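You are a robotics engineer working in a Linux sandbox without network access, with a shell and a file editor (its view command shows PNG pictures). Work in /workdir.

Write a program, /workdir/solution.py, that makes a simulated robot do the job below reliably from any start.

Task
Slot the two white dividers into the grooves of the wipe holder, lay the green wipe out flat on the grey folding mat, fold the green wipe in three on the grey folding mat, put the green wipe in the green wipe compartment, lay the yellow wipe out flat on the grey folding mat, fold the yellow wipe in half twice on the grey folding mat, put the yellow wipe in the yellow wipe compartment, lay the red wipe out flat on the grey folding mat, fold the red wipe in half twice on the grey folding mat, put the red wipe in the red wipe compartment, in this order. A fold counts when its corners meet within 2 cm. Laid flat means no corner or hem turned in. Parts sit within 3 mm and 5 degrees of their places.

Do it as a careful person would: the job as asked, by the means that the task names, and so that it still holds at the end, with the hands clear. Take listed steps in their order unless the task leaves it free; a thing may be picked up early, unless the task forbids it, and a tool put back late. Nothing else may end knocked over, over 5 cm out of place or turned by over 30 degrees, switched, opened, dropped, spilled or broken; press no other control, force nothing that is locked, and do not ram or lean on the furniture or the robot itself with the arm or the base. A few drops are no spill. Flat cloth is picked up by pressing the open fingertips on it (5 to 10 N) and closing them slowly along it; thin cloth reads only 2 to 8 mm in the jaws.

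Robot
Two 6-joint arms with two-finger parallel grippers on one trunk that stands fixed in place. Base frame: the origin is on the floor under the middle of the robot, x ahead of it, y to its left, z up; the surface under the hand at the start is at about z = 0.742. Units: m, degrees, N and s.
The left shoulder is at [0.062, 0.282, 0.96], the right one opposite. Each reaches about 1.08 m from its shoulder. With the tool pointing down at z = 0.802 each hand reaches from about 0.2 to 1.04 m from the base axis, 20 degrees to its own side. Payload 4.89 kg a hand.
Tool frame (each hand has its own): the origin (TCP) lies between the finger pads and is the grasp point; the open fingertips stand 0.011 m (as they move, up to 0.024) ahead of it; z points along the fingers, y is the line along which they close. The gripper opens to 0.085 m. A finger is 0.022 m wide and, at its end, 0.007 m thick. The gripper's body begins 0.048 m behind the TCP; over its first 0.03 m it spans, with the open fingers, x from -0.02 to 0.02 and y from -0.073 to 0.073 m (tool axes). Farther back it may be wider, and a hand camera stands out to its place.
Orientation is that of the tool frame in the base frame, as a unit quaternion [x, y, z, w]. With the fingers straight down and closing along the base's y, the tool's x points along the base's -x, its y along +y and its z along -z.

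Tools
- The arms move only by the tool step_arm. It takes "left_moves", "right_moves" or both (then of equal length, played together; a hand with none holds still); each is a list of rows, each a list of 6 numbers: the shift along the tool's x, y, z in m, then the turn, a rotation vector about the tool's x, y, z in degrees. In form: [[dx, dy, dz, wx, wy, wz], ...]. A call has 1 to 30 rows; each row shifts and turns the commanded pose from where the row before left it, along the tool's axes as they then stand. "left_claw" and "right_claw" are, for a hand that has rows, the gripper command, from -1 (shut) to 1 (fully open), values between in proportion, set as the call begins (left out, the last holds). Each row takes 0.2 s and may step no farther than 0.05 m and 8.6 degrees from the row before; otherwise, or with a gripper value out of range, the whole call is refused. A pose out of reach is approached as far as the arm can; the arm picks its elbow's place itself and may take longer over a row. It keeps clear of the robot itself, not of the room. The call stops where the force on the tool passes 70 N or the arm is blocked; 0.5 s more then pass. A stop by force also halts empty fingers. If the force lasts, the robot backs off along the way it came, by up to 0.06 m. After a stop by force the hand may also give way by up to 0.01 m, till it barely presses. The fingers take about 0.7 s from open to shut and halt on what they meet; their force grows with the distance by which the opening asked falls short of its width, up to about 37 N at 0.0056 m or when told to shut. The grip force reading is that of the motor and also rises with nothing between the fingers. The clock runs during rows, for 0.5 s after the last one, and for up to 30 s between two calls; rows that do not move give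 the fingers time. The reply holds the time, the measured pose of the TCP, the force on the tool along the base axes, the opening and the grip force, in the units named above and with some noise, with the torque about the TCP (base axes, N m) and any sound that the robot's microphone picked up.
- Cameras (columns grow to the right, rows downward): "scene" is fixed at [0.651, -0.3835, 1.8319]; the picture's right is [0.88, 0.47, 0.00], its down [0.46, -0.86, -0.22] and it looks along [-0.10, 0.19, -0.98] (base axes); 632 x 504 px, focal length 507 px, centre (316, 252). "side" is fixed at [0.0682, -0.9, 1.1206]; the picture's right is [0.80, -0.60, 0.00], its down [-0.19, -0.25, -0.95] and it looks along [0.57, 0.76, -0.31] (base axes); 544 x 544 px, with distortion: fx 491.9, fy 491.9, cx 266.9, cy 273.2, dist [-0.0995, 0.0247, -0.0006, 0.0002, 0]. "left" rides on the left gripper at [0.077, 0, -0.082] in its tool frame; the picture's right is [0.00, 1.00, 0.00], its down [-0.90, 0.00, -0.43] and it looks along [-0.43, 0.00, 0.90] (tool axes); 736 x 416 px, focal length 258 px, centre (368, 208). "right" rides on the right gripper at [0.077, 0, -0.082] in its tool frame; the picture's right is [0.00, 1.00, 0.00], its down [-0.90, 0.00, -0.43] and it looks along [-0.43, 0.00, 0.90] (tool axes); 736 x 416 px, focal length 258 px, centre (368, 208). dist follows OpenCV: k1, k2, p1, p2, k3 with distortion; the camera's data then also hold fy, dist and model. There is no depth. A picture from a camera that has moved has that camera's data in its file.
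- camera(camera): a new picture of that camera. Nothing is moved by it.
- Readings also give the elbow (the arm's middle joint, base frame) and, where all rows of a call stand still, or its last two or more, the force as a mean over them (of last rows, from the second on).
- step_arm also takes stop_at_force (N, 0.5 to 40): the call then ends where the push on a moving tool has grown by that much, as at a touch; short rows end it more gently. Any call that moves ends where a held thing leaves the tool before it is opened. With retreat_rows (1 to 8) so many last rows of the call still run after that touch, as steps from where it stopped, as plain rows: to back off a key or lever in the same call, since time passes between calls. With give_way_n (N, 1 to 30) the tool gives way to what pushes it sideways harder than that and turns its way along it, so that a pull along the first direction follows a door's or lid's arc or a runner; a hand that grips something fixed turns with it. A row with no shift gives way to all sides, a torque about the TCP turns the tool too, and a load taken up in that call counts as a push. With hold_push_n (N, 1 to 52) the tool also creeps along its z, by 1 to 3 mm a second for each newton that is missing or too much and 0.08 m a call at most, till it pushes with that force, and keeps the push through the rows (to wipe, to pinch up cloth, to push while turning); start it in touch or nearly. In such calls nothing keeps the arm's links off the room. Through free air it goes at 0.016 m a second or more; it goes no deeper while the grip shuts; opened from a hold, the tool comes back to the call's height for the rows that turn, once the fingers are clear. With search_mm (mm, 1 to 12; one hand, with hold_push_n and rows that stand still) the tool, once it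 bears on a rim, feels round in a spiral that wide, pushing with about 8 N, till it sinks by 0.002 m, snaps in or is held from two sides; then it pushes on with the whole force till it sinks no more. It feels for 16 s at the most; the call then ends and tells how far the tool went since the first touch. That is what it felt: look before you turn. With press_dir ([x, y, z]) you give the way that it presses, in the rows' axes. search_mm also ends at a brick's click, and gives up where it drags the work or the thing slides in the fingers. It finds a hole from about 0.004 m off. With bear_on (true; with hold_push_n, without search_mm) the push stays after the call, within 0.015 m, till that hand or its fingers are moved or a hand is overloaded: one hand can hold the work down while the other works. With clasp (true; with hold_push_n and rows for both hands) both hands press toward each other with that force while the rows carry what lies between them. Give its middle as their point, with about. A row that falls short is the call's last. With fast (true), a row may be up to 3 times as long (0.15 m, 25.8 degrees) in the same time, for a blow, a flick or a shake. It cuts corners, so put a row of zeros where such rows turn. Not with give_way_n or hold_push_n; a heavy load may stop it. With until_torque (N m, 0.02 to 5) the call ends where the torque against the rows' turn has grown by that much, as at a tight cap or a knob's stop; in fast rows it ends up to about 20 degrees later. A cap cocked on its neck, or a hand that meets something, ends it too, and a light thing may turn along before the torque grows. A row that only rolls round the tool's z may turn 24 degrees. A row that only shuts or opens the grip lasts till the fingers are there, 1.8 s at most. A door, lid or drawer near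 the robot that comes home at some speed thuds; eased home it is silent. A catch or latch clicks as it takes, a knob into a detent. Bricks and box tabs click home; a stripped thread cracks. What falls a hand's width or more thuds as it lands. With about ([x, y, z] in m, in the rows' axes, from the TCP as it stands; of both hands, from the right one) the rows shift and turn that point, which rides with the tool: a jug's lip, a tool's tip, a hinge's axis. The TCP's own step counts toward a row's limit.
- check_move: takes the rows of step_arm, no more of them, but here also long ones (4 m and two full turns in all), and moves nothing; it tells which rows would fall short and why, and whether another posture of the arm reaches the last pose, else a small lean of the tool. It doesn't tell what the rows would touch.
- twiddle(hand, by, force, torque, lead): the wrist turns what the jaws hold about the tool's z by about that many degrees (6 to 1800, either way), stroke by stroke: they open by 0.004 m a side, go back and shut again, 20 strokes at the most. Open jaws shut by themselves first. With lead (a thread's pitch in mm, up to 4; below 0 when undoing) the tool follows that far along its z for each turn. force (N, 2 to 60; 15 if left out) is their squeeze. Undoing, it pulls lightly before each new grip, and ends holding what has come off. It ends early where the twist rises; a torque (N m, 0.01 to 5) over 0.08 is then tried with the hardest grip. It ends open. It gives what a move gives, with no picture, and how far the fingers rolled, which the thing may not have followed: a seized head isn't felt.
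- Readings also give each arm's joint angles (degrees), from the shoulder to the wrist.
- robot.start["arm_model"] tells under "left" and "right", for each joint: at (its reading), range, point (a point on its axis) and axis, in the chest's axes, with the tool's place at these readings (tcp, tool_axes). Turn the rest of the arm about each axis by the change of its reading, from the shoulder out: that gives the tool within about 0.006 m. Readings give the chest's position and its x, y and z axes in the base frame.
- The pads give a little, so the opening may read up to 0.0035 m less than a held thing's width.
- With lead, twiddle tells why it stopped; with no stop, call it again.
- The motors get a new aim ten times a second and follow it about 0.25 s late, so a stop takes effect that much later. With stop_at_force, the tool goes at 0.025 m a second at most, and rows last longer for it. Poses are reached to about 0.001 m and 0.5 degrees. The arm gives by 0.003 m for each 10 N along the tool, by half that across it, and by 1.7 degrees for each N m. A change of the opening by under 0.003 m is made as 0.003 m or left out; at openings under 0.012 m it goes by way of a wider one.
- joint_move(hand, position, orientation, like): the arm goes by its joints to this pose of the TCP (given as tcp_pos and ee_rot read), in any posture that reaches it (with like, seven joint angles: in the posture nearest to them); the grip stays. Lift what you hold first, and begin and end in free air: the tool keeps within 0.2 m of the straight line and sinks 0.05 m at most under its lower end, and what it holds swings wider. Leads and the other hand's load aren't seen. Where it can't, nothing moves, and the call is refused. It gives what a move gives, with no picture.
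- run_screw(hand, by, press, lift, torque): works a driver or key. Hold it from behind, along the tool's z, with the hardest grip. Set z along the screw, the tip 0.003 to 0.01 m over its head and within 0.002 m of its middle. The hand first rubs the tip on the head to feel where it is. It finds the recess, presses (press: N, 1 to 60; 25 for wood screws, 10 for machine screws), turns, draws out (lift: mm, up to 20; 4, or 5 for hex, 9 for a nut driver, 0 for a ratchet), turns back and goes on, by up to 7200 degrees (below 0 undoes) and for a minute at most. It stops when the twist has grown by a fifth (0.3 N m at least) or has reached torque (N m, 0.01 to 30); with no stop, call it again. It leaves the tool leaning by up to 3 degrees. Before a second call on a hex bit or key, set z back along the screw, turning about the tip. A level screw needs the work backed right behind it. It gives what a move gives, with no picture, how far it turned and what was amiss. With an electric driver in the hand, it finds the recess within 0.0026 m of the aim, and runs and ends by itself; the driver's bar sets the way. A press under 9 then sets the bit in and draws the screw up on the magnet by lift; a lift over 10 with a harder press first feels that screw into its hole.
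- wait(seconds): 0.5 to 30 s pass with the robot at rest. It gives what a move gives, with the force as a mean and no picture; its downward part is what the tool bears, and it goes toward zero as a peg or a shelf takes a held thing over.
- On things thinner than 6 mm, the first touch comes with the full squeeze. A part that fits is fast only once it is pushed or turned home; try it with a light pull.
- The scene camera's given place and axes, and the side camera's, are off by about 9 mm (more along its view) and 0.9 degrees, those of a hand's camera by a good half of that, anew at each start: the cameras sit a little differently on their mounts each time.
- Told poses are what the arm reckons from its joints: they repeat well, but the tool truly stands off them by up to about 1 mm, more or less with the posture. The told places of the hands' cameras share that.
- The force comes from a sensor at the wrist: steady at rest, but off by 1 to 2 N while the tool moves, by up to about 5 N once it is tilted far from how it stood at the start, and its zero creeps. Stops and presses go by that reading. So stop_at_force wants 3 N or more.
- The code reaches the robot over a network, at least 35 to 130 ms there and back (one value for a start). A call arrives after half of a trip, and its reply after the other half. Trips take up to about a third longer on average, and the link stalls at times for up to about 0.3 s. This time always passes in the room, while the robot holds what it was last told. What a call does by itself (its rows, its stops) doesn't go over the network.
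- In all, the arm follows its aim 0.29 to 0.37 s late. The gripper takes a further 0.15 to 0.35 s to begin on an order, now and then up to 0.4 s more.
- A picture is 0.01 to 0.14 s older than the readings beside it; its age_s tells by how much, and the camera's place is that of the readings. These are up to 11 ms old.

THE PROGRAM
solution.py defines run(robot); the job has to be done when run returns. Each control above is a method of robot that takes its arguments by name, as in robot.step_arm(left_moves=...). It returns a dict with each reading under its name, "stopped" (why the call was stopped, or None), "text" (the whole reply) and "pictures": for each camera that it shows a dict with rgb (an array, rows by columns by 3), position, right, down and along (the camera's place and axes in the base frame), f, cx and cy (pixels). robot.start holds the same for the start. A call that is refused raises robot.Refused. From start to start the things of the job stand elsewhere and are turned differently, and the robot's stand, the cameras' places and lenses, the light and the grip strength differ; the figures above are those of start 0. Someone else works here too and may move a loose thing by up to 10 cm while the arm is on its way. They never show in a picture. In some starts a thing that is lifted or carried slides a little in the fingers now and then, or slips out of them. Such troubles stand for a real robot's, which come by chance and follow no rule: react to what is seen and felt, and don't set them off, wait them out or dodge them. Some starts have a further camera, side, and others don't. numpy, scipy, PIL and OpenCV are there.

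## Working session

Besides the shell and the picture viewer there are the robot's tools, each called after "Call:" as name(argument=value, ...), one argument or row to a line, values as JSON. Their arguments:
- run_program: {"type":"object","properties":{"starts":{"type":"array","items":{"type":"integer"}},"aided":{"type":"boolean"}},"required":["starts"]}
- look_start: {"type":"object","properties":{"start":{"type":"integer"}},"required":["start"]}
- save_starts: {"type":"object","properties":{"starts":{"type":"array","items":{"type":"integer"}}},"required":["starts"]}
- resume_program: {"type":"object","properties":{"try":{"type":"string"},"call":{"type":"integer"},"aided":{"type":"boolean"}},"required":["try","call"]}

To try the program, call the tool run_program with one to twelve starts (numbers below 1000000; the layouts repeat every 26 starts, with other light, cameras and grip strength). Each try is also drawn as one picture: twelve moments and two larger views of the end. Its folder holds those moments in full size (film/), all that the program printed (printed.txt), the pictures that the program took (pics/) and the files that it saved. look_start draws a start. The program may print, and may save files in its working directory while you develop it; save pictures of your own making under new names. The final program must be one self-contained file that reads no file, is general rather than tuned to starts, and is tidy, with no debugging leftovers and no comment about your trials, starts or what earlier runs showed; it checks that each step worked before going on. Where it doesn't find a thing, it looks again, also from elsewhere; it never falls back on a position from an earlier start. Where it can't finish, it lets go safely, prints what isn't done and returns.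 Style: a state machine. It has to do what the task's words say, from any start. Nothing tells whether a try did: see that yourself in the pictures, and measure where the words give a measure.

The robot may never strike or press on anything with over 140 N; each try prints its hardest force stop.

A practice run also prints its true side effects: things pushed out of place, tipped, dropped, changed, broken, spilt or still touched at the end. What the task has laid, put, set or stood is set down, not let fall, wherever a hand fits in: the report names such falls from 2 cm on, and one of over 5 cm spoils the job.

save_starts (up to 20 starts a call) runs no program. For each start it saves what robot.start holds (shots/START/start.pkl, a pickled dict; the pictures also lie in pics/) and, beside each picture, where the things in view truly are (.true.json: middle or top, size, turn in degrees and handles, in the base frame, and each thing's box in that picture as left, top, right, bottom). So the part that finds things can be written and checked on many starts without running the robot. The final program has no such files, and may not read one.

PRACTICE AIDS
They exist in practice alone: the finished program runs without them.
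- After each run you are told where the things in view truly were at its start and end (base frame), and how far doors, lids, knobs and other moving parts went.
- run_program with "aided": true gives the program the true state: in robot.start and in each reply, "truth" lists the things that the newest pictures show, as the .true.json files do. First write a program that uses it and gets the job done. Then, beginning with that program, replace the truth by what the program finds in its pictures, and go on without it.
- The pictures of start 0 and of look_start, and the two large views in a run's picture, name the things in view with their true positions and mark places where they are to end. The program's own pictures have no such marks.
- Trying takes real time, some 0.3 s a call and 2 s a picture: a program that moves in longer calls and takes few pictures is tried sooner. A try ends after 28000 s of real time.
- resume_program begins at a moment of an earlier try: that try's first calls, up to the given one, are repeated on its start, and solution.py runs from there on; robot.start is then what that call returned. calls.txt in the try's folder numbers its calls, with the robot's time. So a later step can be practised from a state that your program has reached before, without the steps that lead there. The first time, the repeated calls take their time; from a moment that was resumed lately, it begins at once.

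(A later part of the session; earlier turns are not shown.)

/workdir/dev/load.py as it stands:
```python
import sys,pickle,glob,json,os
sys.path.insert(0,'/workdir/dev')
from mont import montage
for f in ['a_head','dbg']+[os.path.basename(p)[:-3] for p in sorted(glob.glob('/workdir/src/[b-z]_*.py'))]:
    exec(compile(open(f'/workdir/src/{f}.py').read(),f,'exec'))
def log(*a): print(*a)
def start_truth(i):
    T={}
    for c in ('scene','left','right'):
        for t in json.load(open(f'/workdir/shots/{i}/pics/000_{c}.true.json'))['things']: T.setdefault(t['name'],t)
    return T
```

Call:
run_program(
  starts=[25,22,8,2,10,19,0,3,5,7,1,24],
  aided=true,
)

```text
start 25: the program ran to its end; ended at 168 s after 108 calls; force stops 0; side effects: none; picture: runs/129_start25/film.png
truly, at the start (base frame, m): white divider middle [0.801, -0.415, 0.78], turned -90.0 degrees; white divider middle [0.845, -0.415, 0.78], turned -90.0 degrees; green wipe middle [0.884, -0.012, 0.754], its own corners [[0.921, 0.024, 0.741], [0.871, 0.094, 0.754], [0.845, -0.086, 0.741], [0.919, -0.132, 0.743]], 34% lying open; grey folding mat top [0.588, -0.055, 0.741], turned -90.0 degrees; green wipe compartment top [0.694, -0.423, 0.744], turned -90.0 degrees; yellow wipe middle [0.515, 0.273, 0.758], its own corners [[0.486, 0.245, 0.741], [0.527, 0.172, 0.756], [0.548, 0.354, 0.741], [0.473, 0.37, 0.742]], 26% lying open; yellow wipe compartment top [0.532, -0.337, 0.744], turned -90.0 degrees; red wipe middle [0.769, 0.358, 0.755], its own corners [[0.744, 0.371, 0.741], [0.663, 0.355, 0.746], [0.847, 0.315, 0.741], [0.867, 0.367, 0.741]], 34% lying open; red wipe compartment top [0.532, -0.509, 0.744], turned -90.0 degrees
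truly, at the end (base frame, m): white divider middle [0.801, -0.415, 0.78], turned -90.0 degrees; white divider middle [0.845, -0.415, 0.78], turned -90.0 degrees; green wipe middle [0.699, -0.415, 0.748], its own corners [[0.719, -0.266, 0.747], [0.743, -0.539, 0.748], [0.661, -0.554, 0.748], [0.676, -0.285, 0.756]], 38% lying open; grey folding mat top [0.588, -0.055, 0.741], turned -90.0 degrees; green wipe compartment top [0.694, -0.423, 0.744], turned -90.0 degrees; yellow wipe middle [0.515, 0.273, 0.758], its own corners [[0.486, 0.245, 0.741], [0.527, 0.172, 0.756], [0.548, 0.354, 0.741], [0.473, 0.37, 0.742]], 26% lying open; yellow wipe compartment top [0.532, -0.337, 0.744], turned -90.0 degrees; red wipe middle [0.769, 0.358, 0.755], its own corners [[0.744, 0.371, 0.741], [0.663, 0.355, 0.746], [0.847, 0.315, 0.741], [0.867, 0.367, 0.741]], 34% lying open; red wipe compartment top [0.532, -0.509, 0.744], turned -90.0 degrees
the green wipe does not lie well in its compartment
Not done: the green wipe

start 22: the program ran to its end; ended at 185 s after 105 calls; force stops 0; side effects: none; picture: runs/129_start22/film.png
truly, at the start (base frame, m): white divider middle [0.701, -0.365, 0.78], turned -90.0 degrees; white divider middle [0.745, -0.365, 0.78], turned -90.0 degrees; green wipe middle [0.773, 0.044, 0.754], its own corners [[0.785, 0.085, 0.741], [0.719, 0.136, 0.751], [0.746, -0.054, 0.741], [0.843, -0.058, 0.743]], 34% lying open; grey folding mat top [0.488, -0.005, 0.741], turned -90.0 degrees; green wipe compartment top [0.594, -0.373, 0.744], turned -90.0 degrees; yellow wipe middle [0.43, 0.308, 0.756], its own corners [[0.41, 0.272, 0.741], [0.478, 0.209, 0.756], [0.455, 0.411, 0.741], [0.35, 0.363, 0.742]], 28%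 lying open; yellow wipe compartment top [0.432, -0.287, 0.744], turned -90.0 degrees; red wipe middle [0.723, 0.383, 0.755], its own corners [[0.694, 0.367, 0.741], [0.645, 0.306, 0.748], [0.828, 0.4, 0.741], [0.799, 0.49, 0.742]], 35% lying open; red wipe compartment top [0.432, -0.459, 0.744], turned -90.0 degrees
truly, at the end (base frame, m): white divider middle [0.701, -0.365, 0.78], turned -90.0 degrees; white divider middle [0.745, -0.365, 0.78], turned -90.0 degrees; green wipe middle [0.481, 0.005, 0.744], its own corners [[0.342, 0.144, 0.742], [0.358, -0.123, 0.752], [0.613, -0.133, 0.744], [0.621, 0.135, 0.742]], 98% lying open; grey folding mat top [0.488, -0.005, 0.741], turned -90.0 degrees; green wipe compartment top [0.594, -0.373, 0.744], turned -90.0 degrees; yellow wipe middle [0.43, 0.308, 0.756], its own corners [[0.41, 0.272, 0.741], [0.478, 0.209, 0.756], [0.455, 0.411, 0.741], [0.35, 0.363, 0.742]], 28% lying open; yellow wipe compartment top [0.432, -0.287, 0.744], turned -90.0 degrees; red wipe middle [0.723, 0.383, 0.755], its own corners [[0.694, 0.367, 0.741], [0.645, 0.306, 0.748], [0.828, 0.4, 0.741], [0.799, 0.49, 0.742]], 35% lying open; red wipe compartment top [0.432, -0.459, 0.744], turned -90.0 degrees
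Not done: the green wipe

start 8: the program ran to its end; ended at 141 s after 93 calls; force stops 0; side effects: none; picture: runs/129_start8/film.png
truly, at the start (base frame, m): white divider middle [0.701, -0.315, 0.78], turned -90.0 degrees; white divider middle [0.745, -0.315, 0.78], turned -90.0 degrees; green wipe middle [0.755, 0.122, 0.756], its own corners [[0.782, 0.16, 0.741], [0.712, 0.221, 0.763], [0.699, 0.025, 0.741], [0.831, 0.019, 0.745]], 33% lying open; grey folding mat top [0.488, 0.045, 0.741], turned -90.0 degrees; green wipe compartment top [0.594, -0.323, 0.744], turned -90.0 degrees; yellow wipe middle [0.431, 0.362, 0.756], its own corners [[0.416, 0.325, 0.741], [0.477, 0.258, 0.759], [0.478, 0.458, 0.741], [0.368, 0.451, 0.741]], 34% lying open; yellow wipe compartment top [0.432, -0.237, 0.744], turned -90.0 degrees; red wipe middle [0.689, 0.459, 0.755], its own corners [[0.654, 0.463, 0.741], [0.623, 0.381, 0.756], [0.783, 0.444, 0.741], [0.747, 0.572, 0.742]], 36% lying open; red wipe compartment top [0.432, -0.409, 0.744], turned -90.0 degrees
truly, at the end (base frame, m): white divider middle [0.701, -0.315, 0.78], turned -90.0 degrees; white divider middle [0.745, -0.315, 0.78], turned -90.0 degrees; green wipe middle [0.594, -0.32, 0.748], its own corners [[0.569, -0.462, 0.747], [0.644, -0.446, 0.745], [0.641, -0.18, 0.749], [0.545, -0.193, 0.754]], 36% lying open; grey folding mat top [0.488, 0.045, 0.741], turned -90.0 degrees; green wipe compartment top [0.594, -0.323, 0.744], turned -90.0 degrees; yellow wipe middle [0.431, 0.362, 0.756], its own corners [[0.416, 0.325, 0.741], [0.477, 0.258, 0.759], [0.478, 0.458, 0.741], [0.368, 0.451, 0.741]], 34% lying open; yellow wipe compartment top [0.432, -0.237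, 0.744], turned -90.0 degrees; red wipe middle [0.689, 0.459, 0.755], its own corners [[0.654, 0.463, 0.741], [0.623, 0.381, 0.756], [0.783, 0.444, 0.741], [0.747, 0.572, 0.742]], 36% lying open; red wipe compartment top [0.432, -0.409, 0.744], turned -90.0 degrees
Done.

start 2: the program ran to its end; ended at 155 s after 91 calls; force stops 0; side effects: none; picture: runs/129_start2/film.png
truly, at the start (base frame, m): white divider middle [0.751, -0.465, 0.78], turned -90.0 degrees; white divider middle [0.795, -0.465, 0.78], turned -90.0 degrees; green wipe middle [0.819, -0.05, 0.757], its own corners [[0.842, -0.022, 0.741], [0.789, 0.05, 0.756], [0.741, -0.131, 0.741], [0.886, -0.163, 0.742]], 36% lying open; grey folding mat top [0.538, -0.105, 0.741], turned -90.0 degrees; green wipe compartment top [0.644, -0.473, 0.744], turned -90.0 degrees; yellow wipe middle [0.497, 0.294, 0.757], its own corners [[0.483, 0.26, 0.741], [0.556, 0.209, 0.759], [0.536, 0.397, 0.741], [0.422, 0.389, 0.744]], 30% lying open; yellow wipe compartment top [0.482, -0.387, 0.744], turned -90.0 degrees; red wipe middle [0.749, 0.25, 0.756], its own corners [[0.721, 0.272, 0.741], [0.647, 0.233, 0.752], [0.825, 0.172, 0.741], [0.873, 0.306, 0.744]], 35% lying open; red wipe compartment top [0.482, -0.559, 0.744], turned -90.0 degrees
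truly, at the end (base frame, m): white divider middle [0.751, -0.465, 0.78], turned -90.0 degrees; white divider middle [0.795, -0.465, 0.78], turned -90.0 degrees; green wipe middle [0.643, -0.486, 0.748], its own corners [[0.682, -0.597, 0.745], [0.691, -0.36, 0.75], [0.606, -0.347, 0.754], [0.603, -0.616, 0.752]], 35% lying open; grey folding mat top [0.538, -0.105, 0.741], turned -90.0 degrees; green wipe compartment top [0.644, -0.473, 0.744], turned -90.0 degrees; yellow wipe middle [0.497, 0.294, 0.757], its own corners [[0.483, 0.26, 0.741], [0.556, 0.209, 0.759], [0.536, 0.397, 0.741], [0.422, 0.389, 0.744]], 30% lying open; yellow wipe compartment top [0.482, -0.387, 0.744], turned -90.0 degrees; red wipe middle [0.749, 0.25, 0.756], its own corners [[0.721, 0.272, 0.741], [0.647, 0.233, 0.752], [0.825, 0.172, 0.741], [0.873, 0.306, 0.744]], 35% lying open; red wipe compartment top [0.482, -0.559, 0.744], turned -90.0 degrees
Done.

start 10: the program ran to its end; ended at 183 s after 114 calls; force stops 0; side effects: none; picture: runs/129_start10/film.png
truly, at the start (base frame, m): white divider middle [0.701, -0.315, 0.78], turned -90.0 degrees; white divider middle [0.745, -0.315, 0.78], turned -90.0 degrees; green wipe middle [0.745, 0.155, 0.755], its own corners [[0.745, 0.205, 0.741], [0.684, 0.24, 0.758], [0.688, 0.06, 0.741], [0.82, 0.063, 0.743]], 31% lying open; grey folding mat top [0.488, 0.045, 0.741], turned -90.0 degrees; green wipe compartment top [0.594, -0.323, 0.744], turned -90.0 degrees; yellow wipe middle [0.446, 0.356, 0.756], its own corners [[0.436, 0.321, 0.741], [0.494, 0.266, 0.748], [0.474, 0.457, 0.741], [0.403, 0.438, 0.741]], 33% lying open; yellow wipe compartment top [0.432, -0.237, 0.744], turned -90.0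 degrees; red wipe middle [0.67, 0.39, 0.755], its own corners [[0.632, 0.413, 0.741], [0.57, 0.343, 0.756], [0.76, 0.35, 0.741], [0.769, 0.466, 0.742]], 33% lying open; red wipe compartment top [0.432, -0.409, 0.744], turned -90.0 degrees
truly, at the end (base frame, m): white divider middle [0.701, -0.315, 0.78], turned -90.0 degrees; white divider middle [0.745, -0.315, 0.78], turned -90.0 degrees; green wipe middle [0.588, -0.326, 0.747], its own corners [[0.552, -0.191, 0.758], [0.628, -0.185, 0.751], [0.635, -0.457, 0.745], [0.552, -0.464, 0.749]], 36% lying open; grey folding mat top [0.488, 0.045, 0.741], turned -90.0 degrees; green wipe compartment top [0.594, -0.323, 0.744], turned -90.0 degrees; yellow wipe middle [0.446, 0.356, 0.756], its own corners [[0.436, 0.321, 0.741], [0.494, 0.266, 0.748], [0.474, 0.457, 0.741], [0.403, 0.438, 0.741]], 33% lying open; yellow wipe compartment top [0.432, -0.237, 0.744], turned -90.0 degrees; red wipe middle [0.67, 0.39, 0.755], its own corners [[0.632, 0.413, 0.741], [0.57, 0.343, 0.756], [0.76, 0.35, 0.741], [0.769, 0.466, 0.742]], 33% lying open; red wipe compartment top [0.432, -0.409, 0.744], turned -90.0 degrees
Done.

start 19: the program ran to its end; ended at 225 s after 134 calls; force stops 0; side effects: none; picture: runs/129_start19/film.png
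truly, at the start (base frame, m): white divider middle [0.851, -0.465, 0.78], turned -90.0 degrees; white divider middle [0.895, -0.465, 0.78], turned -90.0 degrees; green wipe middle [0.969, -0.031, 0.754], its own corners [[0.974, 0.008, 0.741], [0.905, 0.052, 0.756], [0.936, -0.126, 0.741], [1.061, -0.133, 0.742]], 34% lying open; grey folding mat top [0.638, -0.105, 0.741], turned -90.0 degrees; green wipe compartment top [0.744, -0.473, 0.744], turned -90.0 degrees; yellow wipe middle [0.587, 0.192, 0.756], its own corners [[0.573, 0.159, 0.741], [0.631, 0.101, 0.753], [0.638, 0.287, 0.741], [0.495, 0.291, 0.743]], 34% lying open; yellow wipe compartment top [0.582, -0.387, 0.744], turned -90.0 degrees; red wipe middle [0.883, 0.249, 0.755], its own corners [[0.842, 0.275, 0.741], [0.783, 0.221, 0.748], [0.967, 0.188, 0.741], [0.972, 0.299, 0.741]], 37% lying open; red wipe compartment top [0.582, -0.559, 0.744], turned -90.0 degrees
truly, at the end (base frame, m): white divider middle [0.851, -0.465, 0.78], turned -90.0 degrees; white divider middle [0.895, -0.465, 0.78], turned -90.0 degrees; green wipe middle [0.735, -0.468, 0.748], its own corners [[0.688, -0.345, 0.764], [0.753, -0.321, 0.754], [0.791, -0.593, 0.746], [0.71, -0.611, 0.747]], 35% lying open; grey folding mat top [0.638, -0.105, 0.741], turned -90.0 degrees; green wipe compartment top [0.744, -0.473, 0.744], turned -90.0 degrees; yellow wipe middle [0.587, 0.192, 0.756], its own corners [[0.573, 0.159, 0.741], [0.631, 0.101, 0.753], [0.638, 0.287, 0.741], [0.495, 0.291, 0.743]], 34% lying open; yellow wipe compartment top [0.582, -0.387, 0.744], turned -90.0 degrees; red wipe middle [0.883, 0.249, 0.755], its own corners [[0.842, 0.275, 0.741], [0.783, 0.221, 0.748], [0.967, 0.188, 0.741],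 [0.972, 0.299, 0.741]], 37% lying open; red wipe compartment top [0.582, -0.559, 0.744], turned -90.0 degrees
Done.

start 0: the program ran to its end; ended at 145 s after 89 calls; force stops 0; side effects: none; picture: runs/129_start0/film.png
truly, at the start (base frame, m): white divider middle [0.751, -0.365, 0.78], turned -90.0 degrees; white divider middle [0.795, -0.365, 0.78], turned -90.0 degrees; green wipe middle [0.797, 0.071, 0.754], its own corners [[0.825, 0.111, 0.741], [0.758, 0.168, 0.753], [0.774, -0.025, 0.741], [0.88, 0.017, 0.743]], 29% lying open; grey folding mat top [0.538, -0.005, 0.741], turned -90.0 degrees; green wipe compartment top [0.644, -0.373, 0.744], turned -90.0 degrees; yellow wipe middle [0.503, 0.321, 0.756], its own corners [[0.481, 0.269, 0.741], [0.549, 0.222, 0.754], [0.501, 0.393, 0.744], [0.45, 0.409, 0.741]], 35% lying open; yellow wipe compartment top [0.482, -0.287, 0.744], turned -90.0 degrees; red wipe middle [0.726, 0.407, 0.757], its own corners [[0.687, 0.435, 0.741], [0.633, 0.367, 0.76], [0.809, 0.396, 0.741], [0.765, 0.482, 0.743]], 26% lying open; red wipe compartment top [0.482, -0.459, 0.744], turned -90.0 degrees
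truly, at the end (base frame, m): white divider middle [0.751, -0.365, 0.78], turned -90.0 degrees; white divider middle [0.795, -0.365, 0.78], turned -90.0 degrees; green wipe middle [0.638, -0.373, 0.748], its own corners [[0.695, -0.489, 0.745], [0.64, -0.221, 0.75], [0.615, -0.24, 0.75], [0.602, -0.513, 0.758]], 39% lying open; grey folding mat top [0.538, -0.005, 0.741], turned -90.0 degrees; green wipe compartment top [0.644, -0.373, 0.744], turned -90.0 degrees; yellow wipe middle [0.503, 0.321, 0.756], its own corners [[0.481, 0.269, 0.741], [0.549, 0.222, 0.754], [0.501, 0.393, 0.744], [0.45, 0.409, 0.741]], 35% lying open; yellow wipe compartment top [0.482, -0.287, 0.744], turned -90.0 degrees; red wipe middle [0.726, 0.407, 0.757], its own corners [[0.687, 0.435, 0.741], [0.633, 0.367, 0.76], [0.809, 0.396, 0.741], [0.765, 0.482, 0.743]], 26% lying open; red wipe compartment top [0.482, -0.459, 0.744], turned -90.0 degrees
Done.

start 3: the program ran to its end; ended at 171 s after 98 calls; force stops 0; side effects: none; picture: runs/129_start3/film.png
truly, at the start (base frame, m): white divider middle [0.851, -0.365, 0.78], turned -90.0 degrees; white divider middle [0.895, -0.365, 0.78], turned -90.0 degrees; green wipe middle [0.965, 0.05, 0.755], its own corners [[0.987, 0.089, 0.741], [0.927, 0.143, 0.749], [0.958, -0.041, 0.741], [1.034, -0.049, 0.743]], 30% lying open; grey folding mat top [0.638, -0.005, 0.741], turned -90.0 degrees; green wipe compartment top [0.744, -0.373, 0.744], turned -90.0 degrees; yellow wipe middle [0.571, 0.346, 0.757], its own corners [[0.56, 0.313, 0.741], [0.637, 0.269, 0.752], [0.578, 0.431, 0.741], [0.498, 0.413, 0.741]], 34% lying open; yellow wipe compartment top [0.582, -0.287, 0.744], turned -90.0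 degrees; red wipe middle [0.848, 0.358, 0.757], its own corners [[0.817, 0.393, 0.741], [0.754, 0.327, 0.765], [0.925, 0.272, 0.741], [0.938, 0.363, 0.741]], 29% lying open; red wipe compartment top [0.582, -0.459, 0.744], turned -90.0 degrees
truly, at the end (base frame, m): white divider middle [0.851, -0.365, 0.78], turned -90.0 degrees; white divider middle [0.895, -0.365, 0.78], turned -90.0 degrees; green wipe middle [0.641, 0.011, 0.744], its own corners [[0.496, -0.121, 0.742], [0.766, -0.129, 0.753], [0.768, 0.141, 0.742], [0.516, 0.154, 0.742]], 95% lying open; grey folding mat top [0.638, -0.005, 0.741], turned -90.0 degrees; green wipe compartment top [0.744, -0.373, 0.744], turned -90.0 degrees; yellow wipe middle [0.571, 0.346, 0.757], its own corners [[0.56, 0.313, 0.741], [0.637, 0.269, 0.752], [0.578, 0.431, 0.741], [0.498, 0.413, 0.741]], 34% lying open; yellow wipe compartment top [0.582, -0.287, 0.744], turned -90.0 degrees; red wipe middle [0.848, 0.358, 0.757], its own corners [[0.817, 0.393, 0.741], [0.754, 0.327, 0.765], [0.925, 0.272, 0.741], [0.938, 0.363, 0.741]], 29% lying open; red wipe compartment top [0.582, -0.459, 0.744], turned -90.0 degrees
Not done: the green wipe

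start 5: the program ran to its end; ended at 215 s after 133 calls; force stops 0; side effects: none; picture: runs/129_start5/film.png
truly, at the start (base frame, m): white divider middle [0.801, -0.365, 0.78], turned -90.0 degrees; white divider middle [0.845, -0.365, 0.78], turned -90.0 degrees; green wipe middle [0.883, 0.09, 0.757], its own corners [[0.896, 0.126, 0.741], [0.83, 0.182, 0.761], [0.881, -0.026, 0.75], [0.893, 0.008, 0.741]], 28% lying open; grey folding mat top [0.588, -0.005, 0.741], turned -90.0 degrees; green wipe compartment top [0.694, -0.373, 0.744], turned -90.0 degrees; yellow wipe middle [0.545, 0.321, 0.755], its own corners [[0.543, 0.292, 0.741], [0.601, 0.228, 0.755], [0.515, 0.383, 0.743], [0.524, 0.403, 0.741]], 26% lying open; yellow wipe compartment top [0.532, -0.287, 0.744], turned -90.0 degrees; red wipe middle [0.814, 0.385, 0.754], its own corners [[0.773, 0.41, 0.741], [0.715, 0.346, 0.751], [0.909, 0.335, 0.741], [0.929, 0.454, 0.743]], 33% lying open; red wipe compartment top [0.532, -0.459, 0.744], turned -90.0 degrees
truly, at the end (base frame, m): white divider middle [0.801, -0.365, 0.78], turned -90.0 degrees; white divider middle [0.845, -0.365, 0.78], turned -90.0 degrees; green wipe middle [0.698, -0.365, 0.749], its own corners [[0.667, -0.235, 0.769], [0.746, -0.231, 0.752], [0.721, -0.498, 0.745], [0.659, -0.496, 0.745]], 34% lying open; grey folding mat top [0.588, -0.005, 0.741], turned -90.0 degrees; green wipe compartment top [0.694, -0.373, 0.744], turned -90.0 degrees; yellow wipe middle [0.545, 0.321, 0.755], its own corners [[0.543, 0.292, 0.741], [0.601, 0.228, 0.755], [0.515, 0.383, 0.743], [0.524, 0.403, 0.741]], 26% lying open; yellow wipe compartment top [0.532, -0.287, 0.744], turned -90.0 degrees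; red wipe middle [0.814, 0.385, 0.754], its own corners [[0.773, 0.41, 0.741], [0.715, 0.346, 0.751], [0.909, 0.335, 0.741], [0.929, 0.454, 0.743]], 33% lying open; red wipe compartment top [0.532, -0.459, 0.744], turned -90.0 degrees
Done.

start 7: the program ran to its end; ended at 227 s after 132 calls; force stops 0; side effects: none; picture: runs/129_start7/film.png
truly, at the start (base frame, m): white divider middle [0.851, -0.415, 0.78], turned -90.0 degrees; white divider middle [0.895, -0.415, 0.78], turned -90.0 degrees; green wipe middle [0.907, 0.023, 0.755], its own corners [[0.93, 0.065, 0.741], [0.858, 0.117, 0.767], [0.851, -0.068, 0.741], [0.956, -0.08, 0.743]], 30% lying open; grey folding mat top [0.638, -0.055, 0.741], turned -90.0 degrees; green wipe compartment top [0.744, -0.423, 0.744], turned -90.0 degrees; yellow wipe middle [0.571, 0.302, 0.757], its own corners [[0.551, 0.259, 0.741], [0.622, 0.212, 0.751], [0.58, 0.39, 0.742], [0.523, 0.387, 0.741]], 32% lying open; yellow wipe compartment top [0.582, -0.337, 0.744], turned -90.0 degrees; red wipe middle [0.816, 0.343, 0.756], its own corners [[0.774, 0.365, 0.741], [0.72, 0.298, 0.755], [0.907, 0.298, 0.741], [0.914, 0.45, 0.743]], 37% lying open; red wipe compartment top [0.582, -0.509, 0.744], turned -90.0 degrees
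truly, at the end (base frame, m): white divider middle [0.851, -0.415, 0.78], turned -90.0 degrees; white divider middle [0.895, -0.415, 0.78], turned -90.0 degrees; green wipe middle [0.745, -0.42, 0.749], its own corners [[0.793, -0.545, 0.746], [0.712, -0.563, 0.745], [0.708, -0.294, 0.77], [0.75, -0.302, 0.745]], 34% lying open; grey folding mat top [0.638, -0.055, 0.741], turned -90.0 degrees; green wipe compartment top [0.744, -0.423, 0.744], turned -90.0 degrees; yellow wipe middle [0.571, 0.302, 0.757], its own corners [[0.551, 0.259, 0.741], [0.622, 0.212, 0.751], [0.58, 0.39, 0.742], [0.523, 0.387, 0.741]], 32% lying open; yellow wipe compartment top [0.582, -0.337, 0.744], turned -90.0 degrees; red wipe middle [0.816, 0.343, 0.756], its own corners [[0.774, 0.365, 0.741], [0.72, 0.298, 0.755], [0.907, 0.298, 0.741], [0.914, 0.45, 0.743]], 37% lying open; red wipe compartment top [0.582, -0.509, 0.744], turned -90.0 degrees
Done.

start 1: the program ran to its end; ended at 184 s after 108 calls; force stops 0; side effects: none; picture: runs/129_start1/film.png
truly, at the start (base frame, m): white divider middle [0.751, -0.365, 0.78], turned -90.0 degrees; white divider middle [0.795, -0.365, 0.78], turned -90.0 degrees; green wipe middle [0.838, 0.109, 0.756], its own corners [[0.867, 0.136, 0.741], [0.816, 0.205, 0.761], [0.777, 0.029, 0.741], [0.871, 0.015, 0.743]], 26% lying open; grey folding mat top [0.538, -0.005, 0.741], turned -90.0 degrees; green wipe compartment top [0.644, -0.373, 0.744], turned -90.0 degrees; yellow wipe middle [0.483, 0.298, 0.756], its own corners [[0.459, 0.273, 0.741], [0.521, 0.205, 0.758], [0.55, 0.387, 0.741], [0.451, 0.408, 0.742]], 30% lying open; yellow wipe compartment top [0.482, -0.287, 0.744], turned -90.0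 degrees; red wipe middle [0.72, 0.34, 0.755], its own corners [[0.682, 0.363, 0.741], [0.62, 0.293, 0.756], [0.81, 0.3, 0.741], [0.819, 0.416, 0.742]], 33% lying open; red wipe compartment top [0.482, -0.459, 0.744], turned -90.0 degrees
truly, at the end (base frame, m): white divider middle [0.751, -0.365, 0.78], turned -90.0 degrees; white divider middle [0.795, -0.365, 0.78], turned -90.0 degrees; green wipe middle [0.646, -0.367, 0.748], its own corners [[0.596, -0.501, 0.753], [0.691, -0.492, 0.753], [0.665, -0.216, 0.748], [0.635, -0.244, 0.757]], 37% lying open; grey folding mat top [0.538, -0.005, 0.741], turned -90.0 degrees; green wipe compartment top [0.644, -0.373, 0.744], turned -90.0 degrees; yellow wipe middle [0.483, 0.298, 0.756], its own corners [[0.459, 0.273, 0.741], [0.521, 0.205, 0.758], [0.55, 0.387, 0.741], [0.451, 0.408, 0.742]], 30% lying open; yellow wipe compartment top [0.482, -0.287, 0.744], turned -90.0 degrees; red wipe middle [0.72, 0.34, 0.755], its own corners [[0.682, 0.363, 0.741], [0.62, 0.293, 0.756], [0.81, 0.3, 0.741], [0.819, 0.416, 0.742]], 33% lying open; red wipe compartment top [0.482, -0.459, 0.744], turned -90.0 degrees
the green wipe does not lie well in its compartment
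Not done: the green wipe

start 24: the program ran to its end; ended at 239 s after 133 calls; force stops 0; side effects: none; picture: runs/129_start24/film.png
truly, at the start (base frame, m): white divider middle [0.801, -0.465, 0.78], turned -90.0 degrees; white divider middle [0.845, -0.465, 0.78], turned -90.0 degrees; green wipe middle [0.909, 0.005, 0.755], its own corners [[0.916, 0.046, 0.741], [0.874, 0.11, 0.754], [0.9, -0.082, 0.745], [0.988, -0.037, 0.743]], 29% lying open; grey folding mat top [0.588, -0.105, 0.741], turned -90.0 degrees; green wipe compartment top [0.694, -0.473, 0.744], turned -90.0 degrees; yellow wipe middle [0.526, 0.265, 0.755], its own corners [[0.499, 0.227, 0.741], [0.56, 0.16, 0.755], [0.589, 0.354, 0.741], [0.443, 0.379, 0.743]], 38% lying open; yellow wipe compartment top [0.532, -0.387, 0.744], turned -90.0 degrees; red wipe middle [0.77, 0.24, 0.755], its own corners [[0.732, 0.263, 0.741], [0.67, 0.193, 0.756], [0.86, 0.2, 0.741], [0.869, 0.316, 0.742]], 33% lying open; red wipe compartment top [0.532, -0.559, 0.744], turned -90.0 degrees
truly, at the end (base frame, m): white divider middle [0.801, -0.465, 0.78], turned -90.0 degrees; white divider middle [0.845, -0.465, 0.78], turned -90.0 degrees; green wipe middle [0.696, -0.47, 0.75], its own corners [[0.737, -0.6, 0.754], [0.669, -0.599, 0.759], [0.666, -0.33, 0.758], [0.74, -0.348, 0.75]], 33% lying open; grey folding mat top [0.588, -0.105, 0.741], turned -90.0 degrees; green wipe compartment top [0.694, -0.473, 0.744], turned -90.0 degrees; yellow wipe middle [0.526, 0.265, 0.755], its own corners [[0.499, 0.227, 0.741], [0.56, 0.16, 0.755], [0.589, 0.354, 0.741], [0.443, 0.379, 0.743]], 38% lying open; yellow wipe compartment top [0.532, -0.387, 0.744], turned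 -90.0 degrees; red wipe middle [0.77, 0.24, 0.755], its own corners [[0.732, 0.263, 0.741], [0.67, 0.193, 0.756], [0.86, 0.2, 0.741], [0.869, 0.316, 0.742]], 33% lying open; red wipe compartment top [0.532, -0.559, 0.744], turned -90.0 degrees
Done.
```

```bash
cd /workdir; for k in 25 8 10 0 5 1 22 2 19 3 7 24; do echo "== $k"; grep -hE "PINCH \[\('r', 3|TRUE (look1|STOWED)|HANG|SIZE|FAILED|Trace" runs/129_start$k/log.txt | cut -c9-150; done; N=3 python3 dev/pick.py 129 '(look1|STOWED) g' 0.165 6 0.8 25 8 10 0 5 1 22 2 19 3 7 24
```

```text
== 25
TRUE look1 g 0.36 120,152,10 114,-127,10 33,-125,9 35,146,5 
SIZE 1 [[4.0, 2.0], [4.0, 7.0]] blunt 3 setback 6 dent [1. 0. 0. 1.]
PINCH [('r', 3, 0, 0.0072)]
HANG hung 35,59,-233 34,-21,1 -33,-5,17 -6,63,-218
TRUE STOWED g 0.37 131,-211,6 155,-482,5 72,-487,15 88,-230,15 
SIZE -1 [[30.0, 10.0], [-18.0, -0.0]] blunt 12 setback 5 dent [ 3.  3. 12.  5.]
TRUE STOWED g 0.38 131,-211,6 155,-484,7 73,-499,7 88,-230,15 
SIZE -1 [[33.0, 6.0], [-5.0, 8.0]] blunt 16 setback 10 dent [ 3.  4. 10.  5.]
== 8
TRUE look1 g 0.36 61,-134,11 137,-117,1 123,149,5 39,142,13 
SIZE 1 [[3.0, 5.0], [7.0, 2.0]] blunt 4 setback 8 dent [0. 1. 1. 1.]
PINCH [('r', 3, 0, 0.0048)]
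HANG hung -28,3,34 43,-14,-8 48,20,-231 -51,45,-214
TRUE STOWED g 0.35 78,-498,18 154,-482,4 153,-225,8 57,-238,13 
SIZE -1 [[3.0, 5.0], [-21.0, -4.0]] blunt 11 setback 16 dent [1. 4. 1. 0.]
TRUE STOWED g 0.36 81,-507,6 156,-491,4 153,-225,8 57,-238,13 
SIZE -1 [[3.0, 4.0], [-11.0, -2.0]] blunt 8 setback 8 dent [1. 2. 1. 1.]
== 10
TRUE look1 g 0.35 32,146,21 117,143,10 118,-133,4 34,-129,7 
SIZE 1 [[5.0, 2.0], [9.0, 5.0]] blunt 5 setback 4 dent [0. 1. 1. 0.]
PINCH [('r', 3, 0, 0.0075)]
HANG hung -48,51,-220 28,27,-226 35,-0,9 -37,-10,18
TRUE STOWED g 0.35 65,-237,17 141,-231,10 146,-495,4 68,-505,9 
SIZE -1 [[5.0, 1.0], [-13.0, -10.0]] blunt 4 setback 15 dent [1. 1. 2. 1.]
TRUE STOWED g 0.36 65,-237,17 141,-231,10 148,-503,4 65,-510,8 
SIZE -1 [[5.0, 1.0], [-1.0, -6.0]] blunt 6 setback 12 dent [0. 1. 2. 1.]
== 0
TRUE look1 g 0.35 117,-128,7 115,150,12 30,149,16 33,-125,15 
SIZE 1 [[6.0, -1.0], [7.0, 7.0]] blunt 3 setback -5 dent [1. 1. 1. 1.]
PINCH [('r', 3, 0, 0.0047)]
HANG hung 46,-3,-4 -3,42,-231 -29,55,-216 -28,-15,8
TRUE STOWED g 0.36 153,-478,4 103,-217,9 78,-236,9 71,-498,17 max2d 31 3d 31
SIZE -1 [[24.0, -5.0], [-36.0, -4.0]] blunt 14 setback 32 dent [2. 3. 2. 8.]
TRUE STOWED g 0.39 158,-485,4 103,-217,9 78,-236,9 65,-509,17 max2d 31 3d 31
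SIZE -1 [[22.0, -5.0], [-5.0, 16.0]] blunt 14 setback -5 dent [3. 3. 2. 8.]
== 5
TRUE look1 g 0.34 31,148,21 112,154,9 116,-124,11 34,-119,15 
SIZE 1 [[0.0, 4.0], [6.0, 9.0]] blunt 5 setback 7 dent [1. 0. 1. 1.]
PINCH [('r', 3, 0, 0.004)]
HANG hung -30,62,-221 44,47,-227 25,-11,20 -28,-11,9
TRUE STOWED g 0.34 80,-231,28 159,-227,11 136,-491,4 72,-486,8 
SIZE -1 [[5.0, 4.0], [-10.0, -16.0]] blunt 8 setback 10 dent [1. 1. 1. 1.]
TRUE STOWED g 0.34 80,-231,28 159,-227,11 134,-494,4 72,-492,4 
SIZE -1 [[5.0, 3.0], [-3.0, -13.0]] blunt 10 setback 10 dent [2. 1. 1. 1.]
== 1
TRUE look1 g 0.35 40,-128,8 126,-123,14 121,156,4 50,134,23 
SIZE 1 [[6.0, 1.0], [12.0, 8.0]] blunt 8 setback 18 dent [3. 1. 1. 1.]
PINCH [('r', 3, 0, 0.0084)]
HANG hung -40,-8,9 43,-18,1 37,48,-231 -0,51,-215
TRUE STOWED g 0.36 61,-492,14 153,-486,8 127,-211,7 97,-239,16 max2d 41 3d 42
SIZE -1 [[28.0, 19.0], [-17.0, 1.0]] blunt 19 setback 37 dent [ 7. 16.  7.  2.]
TRUE STOWED g 0.37 58,-496,12 153,-487,12 127,-211,7 97,-239,16 max2d 41 3d 42
SIZE -1 [[29.0, 15.0], [-9.0, 11.0]] blunt 20 setback 35 dent [ 8. 13.  7.  2.]
== 22
== 2
TRUE look1 g 0.36 123,-121,8 116,157,7 35,155,12 37,-119,11 
SIZE 1 [[5.0, 3.0], [8.0, 6.0]] blunt 4 setback -5 dent [1. 1. 1. 1.]
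PINCH [('r', 3, 0, 0.0055)]
HANG hung 34,-16,-1 33,7,-227 -47,14,-218 -33,-20,9
TRUE STOWED g 0.32 145,-494,4 153,-254,9 68,-241,13 68,-495,15 
SIZE -1 [[6.0, 1.0], [-15.0, -31.0]] blunt 10 setback 5 dent [2. 4. 2. 1.]
TRUE STOWED g 0.35 144,-492,4 153,-255,9 68,-242,13 65,-511,11 
SIZE -1 [[5.0, 2.0], [5.0, -15.0]] blunt 12 setback -3 dent [1. 3. 2. 1.]
== 19
TRUE look1 g 0.36 47,148,11 129,152,10 132,-126,7 46,-123,11 
SIZE 1 [[5.0, 4.0], [2.0, 2.0]] blunt 3 setback 8 dent [1. 0. 0. 1.]
PINCH [('r', 3, 0, 0.0075)]
HANG hung -53,65,-213 18,43,-238 41,-14,-1 -33,-13,19
TRUE STOWED g 0.34 49,-241,23 114,-217,13 147,-484,7 70,-495,10 
SIZE -1 [[-5.0, -1.0], [-16.0, -5.0]] blunt 8 setback 11 dent [2. 1. 2. 4.]
TRUE STOWED g 0.35 49,-241,23 114,-217,13 152,-489,5 71,-507,6 
SIZE -1 [[-6.0, -1.0], [3.0, -1.0]] blunt 9 setback 6 dent [2. 2. 3. 3.]
== 3
== 7
TRUE look1 g 0.35 117,-126,8 35,-125,9 36,150,7 108,146,3 
SIZE 1 [[6.0, 6.0], [3.0, 9.0]] blunt 3 setback -5 dent [1. 1. 1. 1.]
PINCH [('r', 3, 0, 0.0082)]
HANG hung 49,0,-1 -24,-14,13 -43,13,-220 8,-29,-245
TRUE STOWED g 0.32 153,-487,4 76,-497,12 71,-239,29 113,-247,4 max2d 43 3d 50
SIZE -1 [[-4.0, 4.0], [-23.0, -12.0]] blunt 10 setback 10 dent [4. 1. 2. 2.]
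TRUE STOWED g 0.34 156,-490,5 75,-508,4 71,-239,29 113,-247,4 max2d 43 3d 50
SIZE -1 [[-5.0, 4.0], [-8.0, -1.0]] blunt 10 setback 2 dent [3. 1. 2. 2.]
== 24
TRUE look1 g 0.35 123,-128,9 45,-125,23 35,144,10 117,147,11 
SIZE 1 [[2.0, 4.0], [3.0, 9.0]] blunt 4 setback 8 dent [0. 1. 1. 1.]
PINCH [('r', 3, 0, 0.006)]
HANG hung 32,-25,3 -22,2,33 -29,39,-229 36,14,-242
TRUE STOWED g 0.32 147,-486,13 83,-488,24 78,-224,17 152,-242,9 
SIZE -1 [[2.0, 1.0], [-15.0, -11.0]] blunt 10 setback 11 dent [1. 3. 1. 1.]
TRUE STOWED g 0.33 149,-494,13 81,-493,18 78,-224,17 152,-242,9 
SIZE -1 [[2.0, 3.0], [-6.0, -9.0]] blunt 9 setback 18 dent [3. 1. 1. 2.]
```

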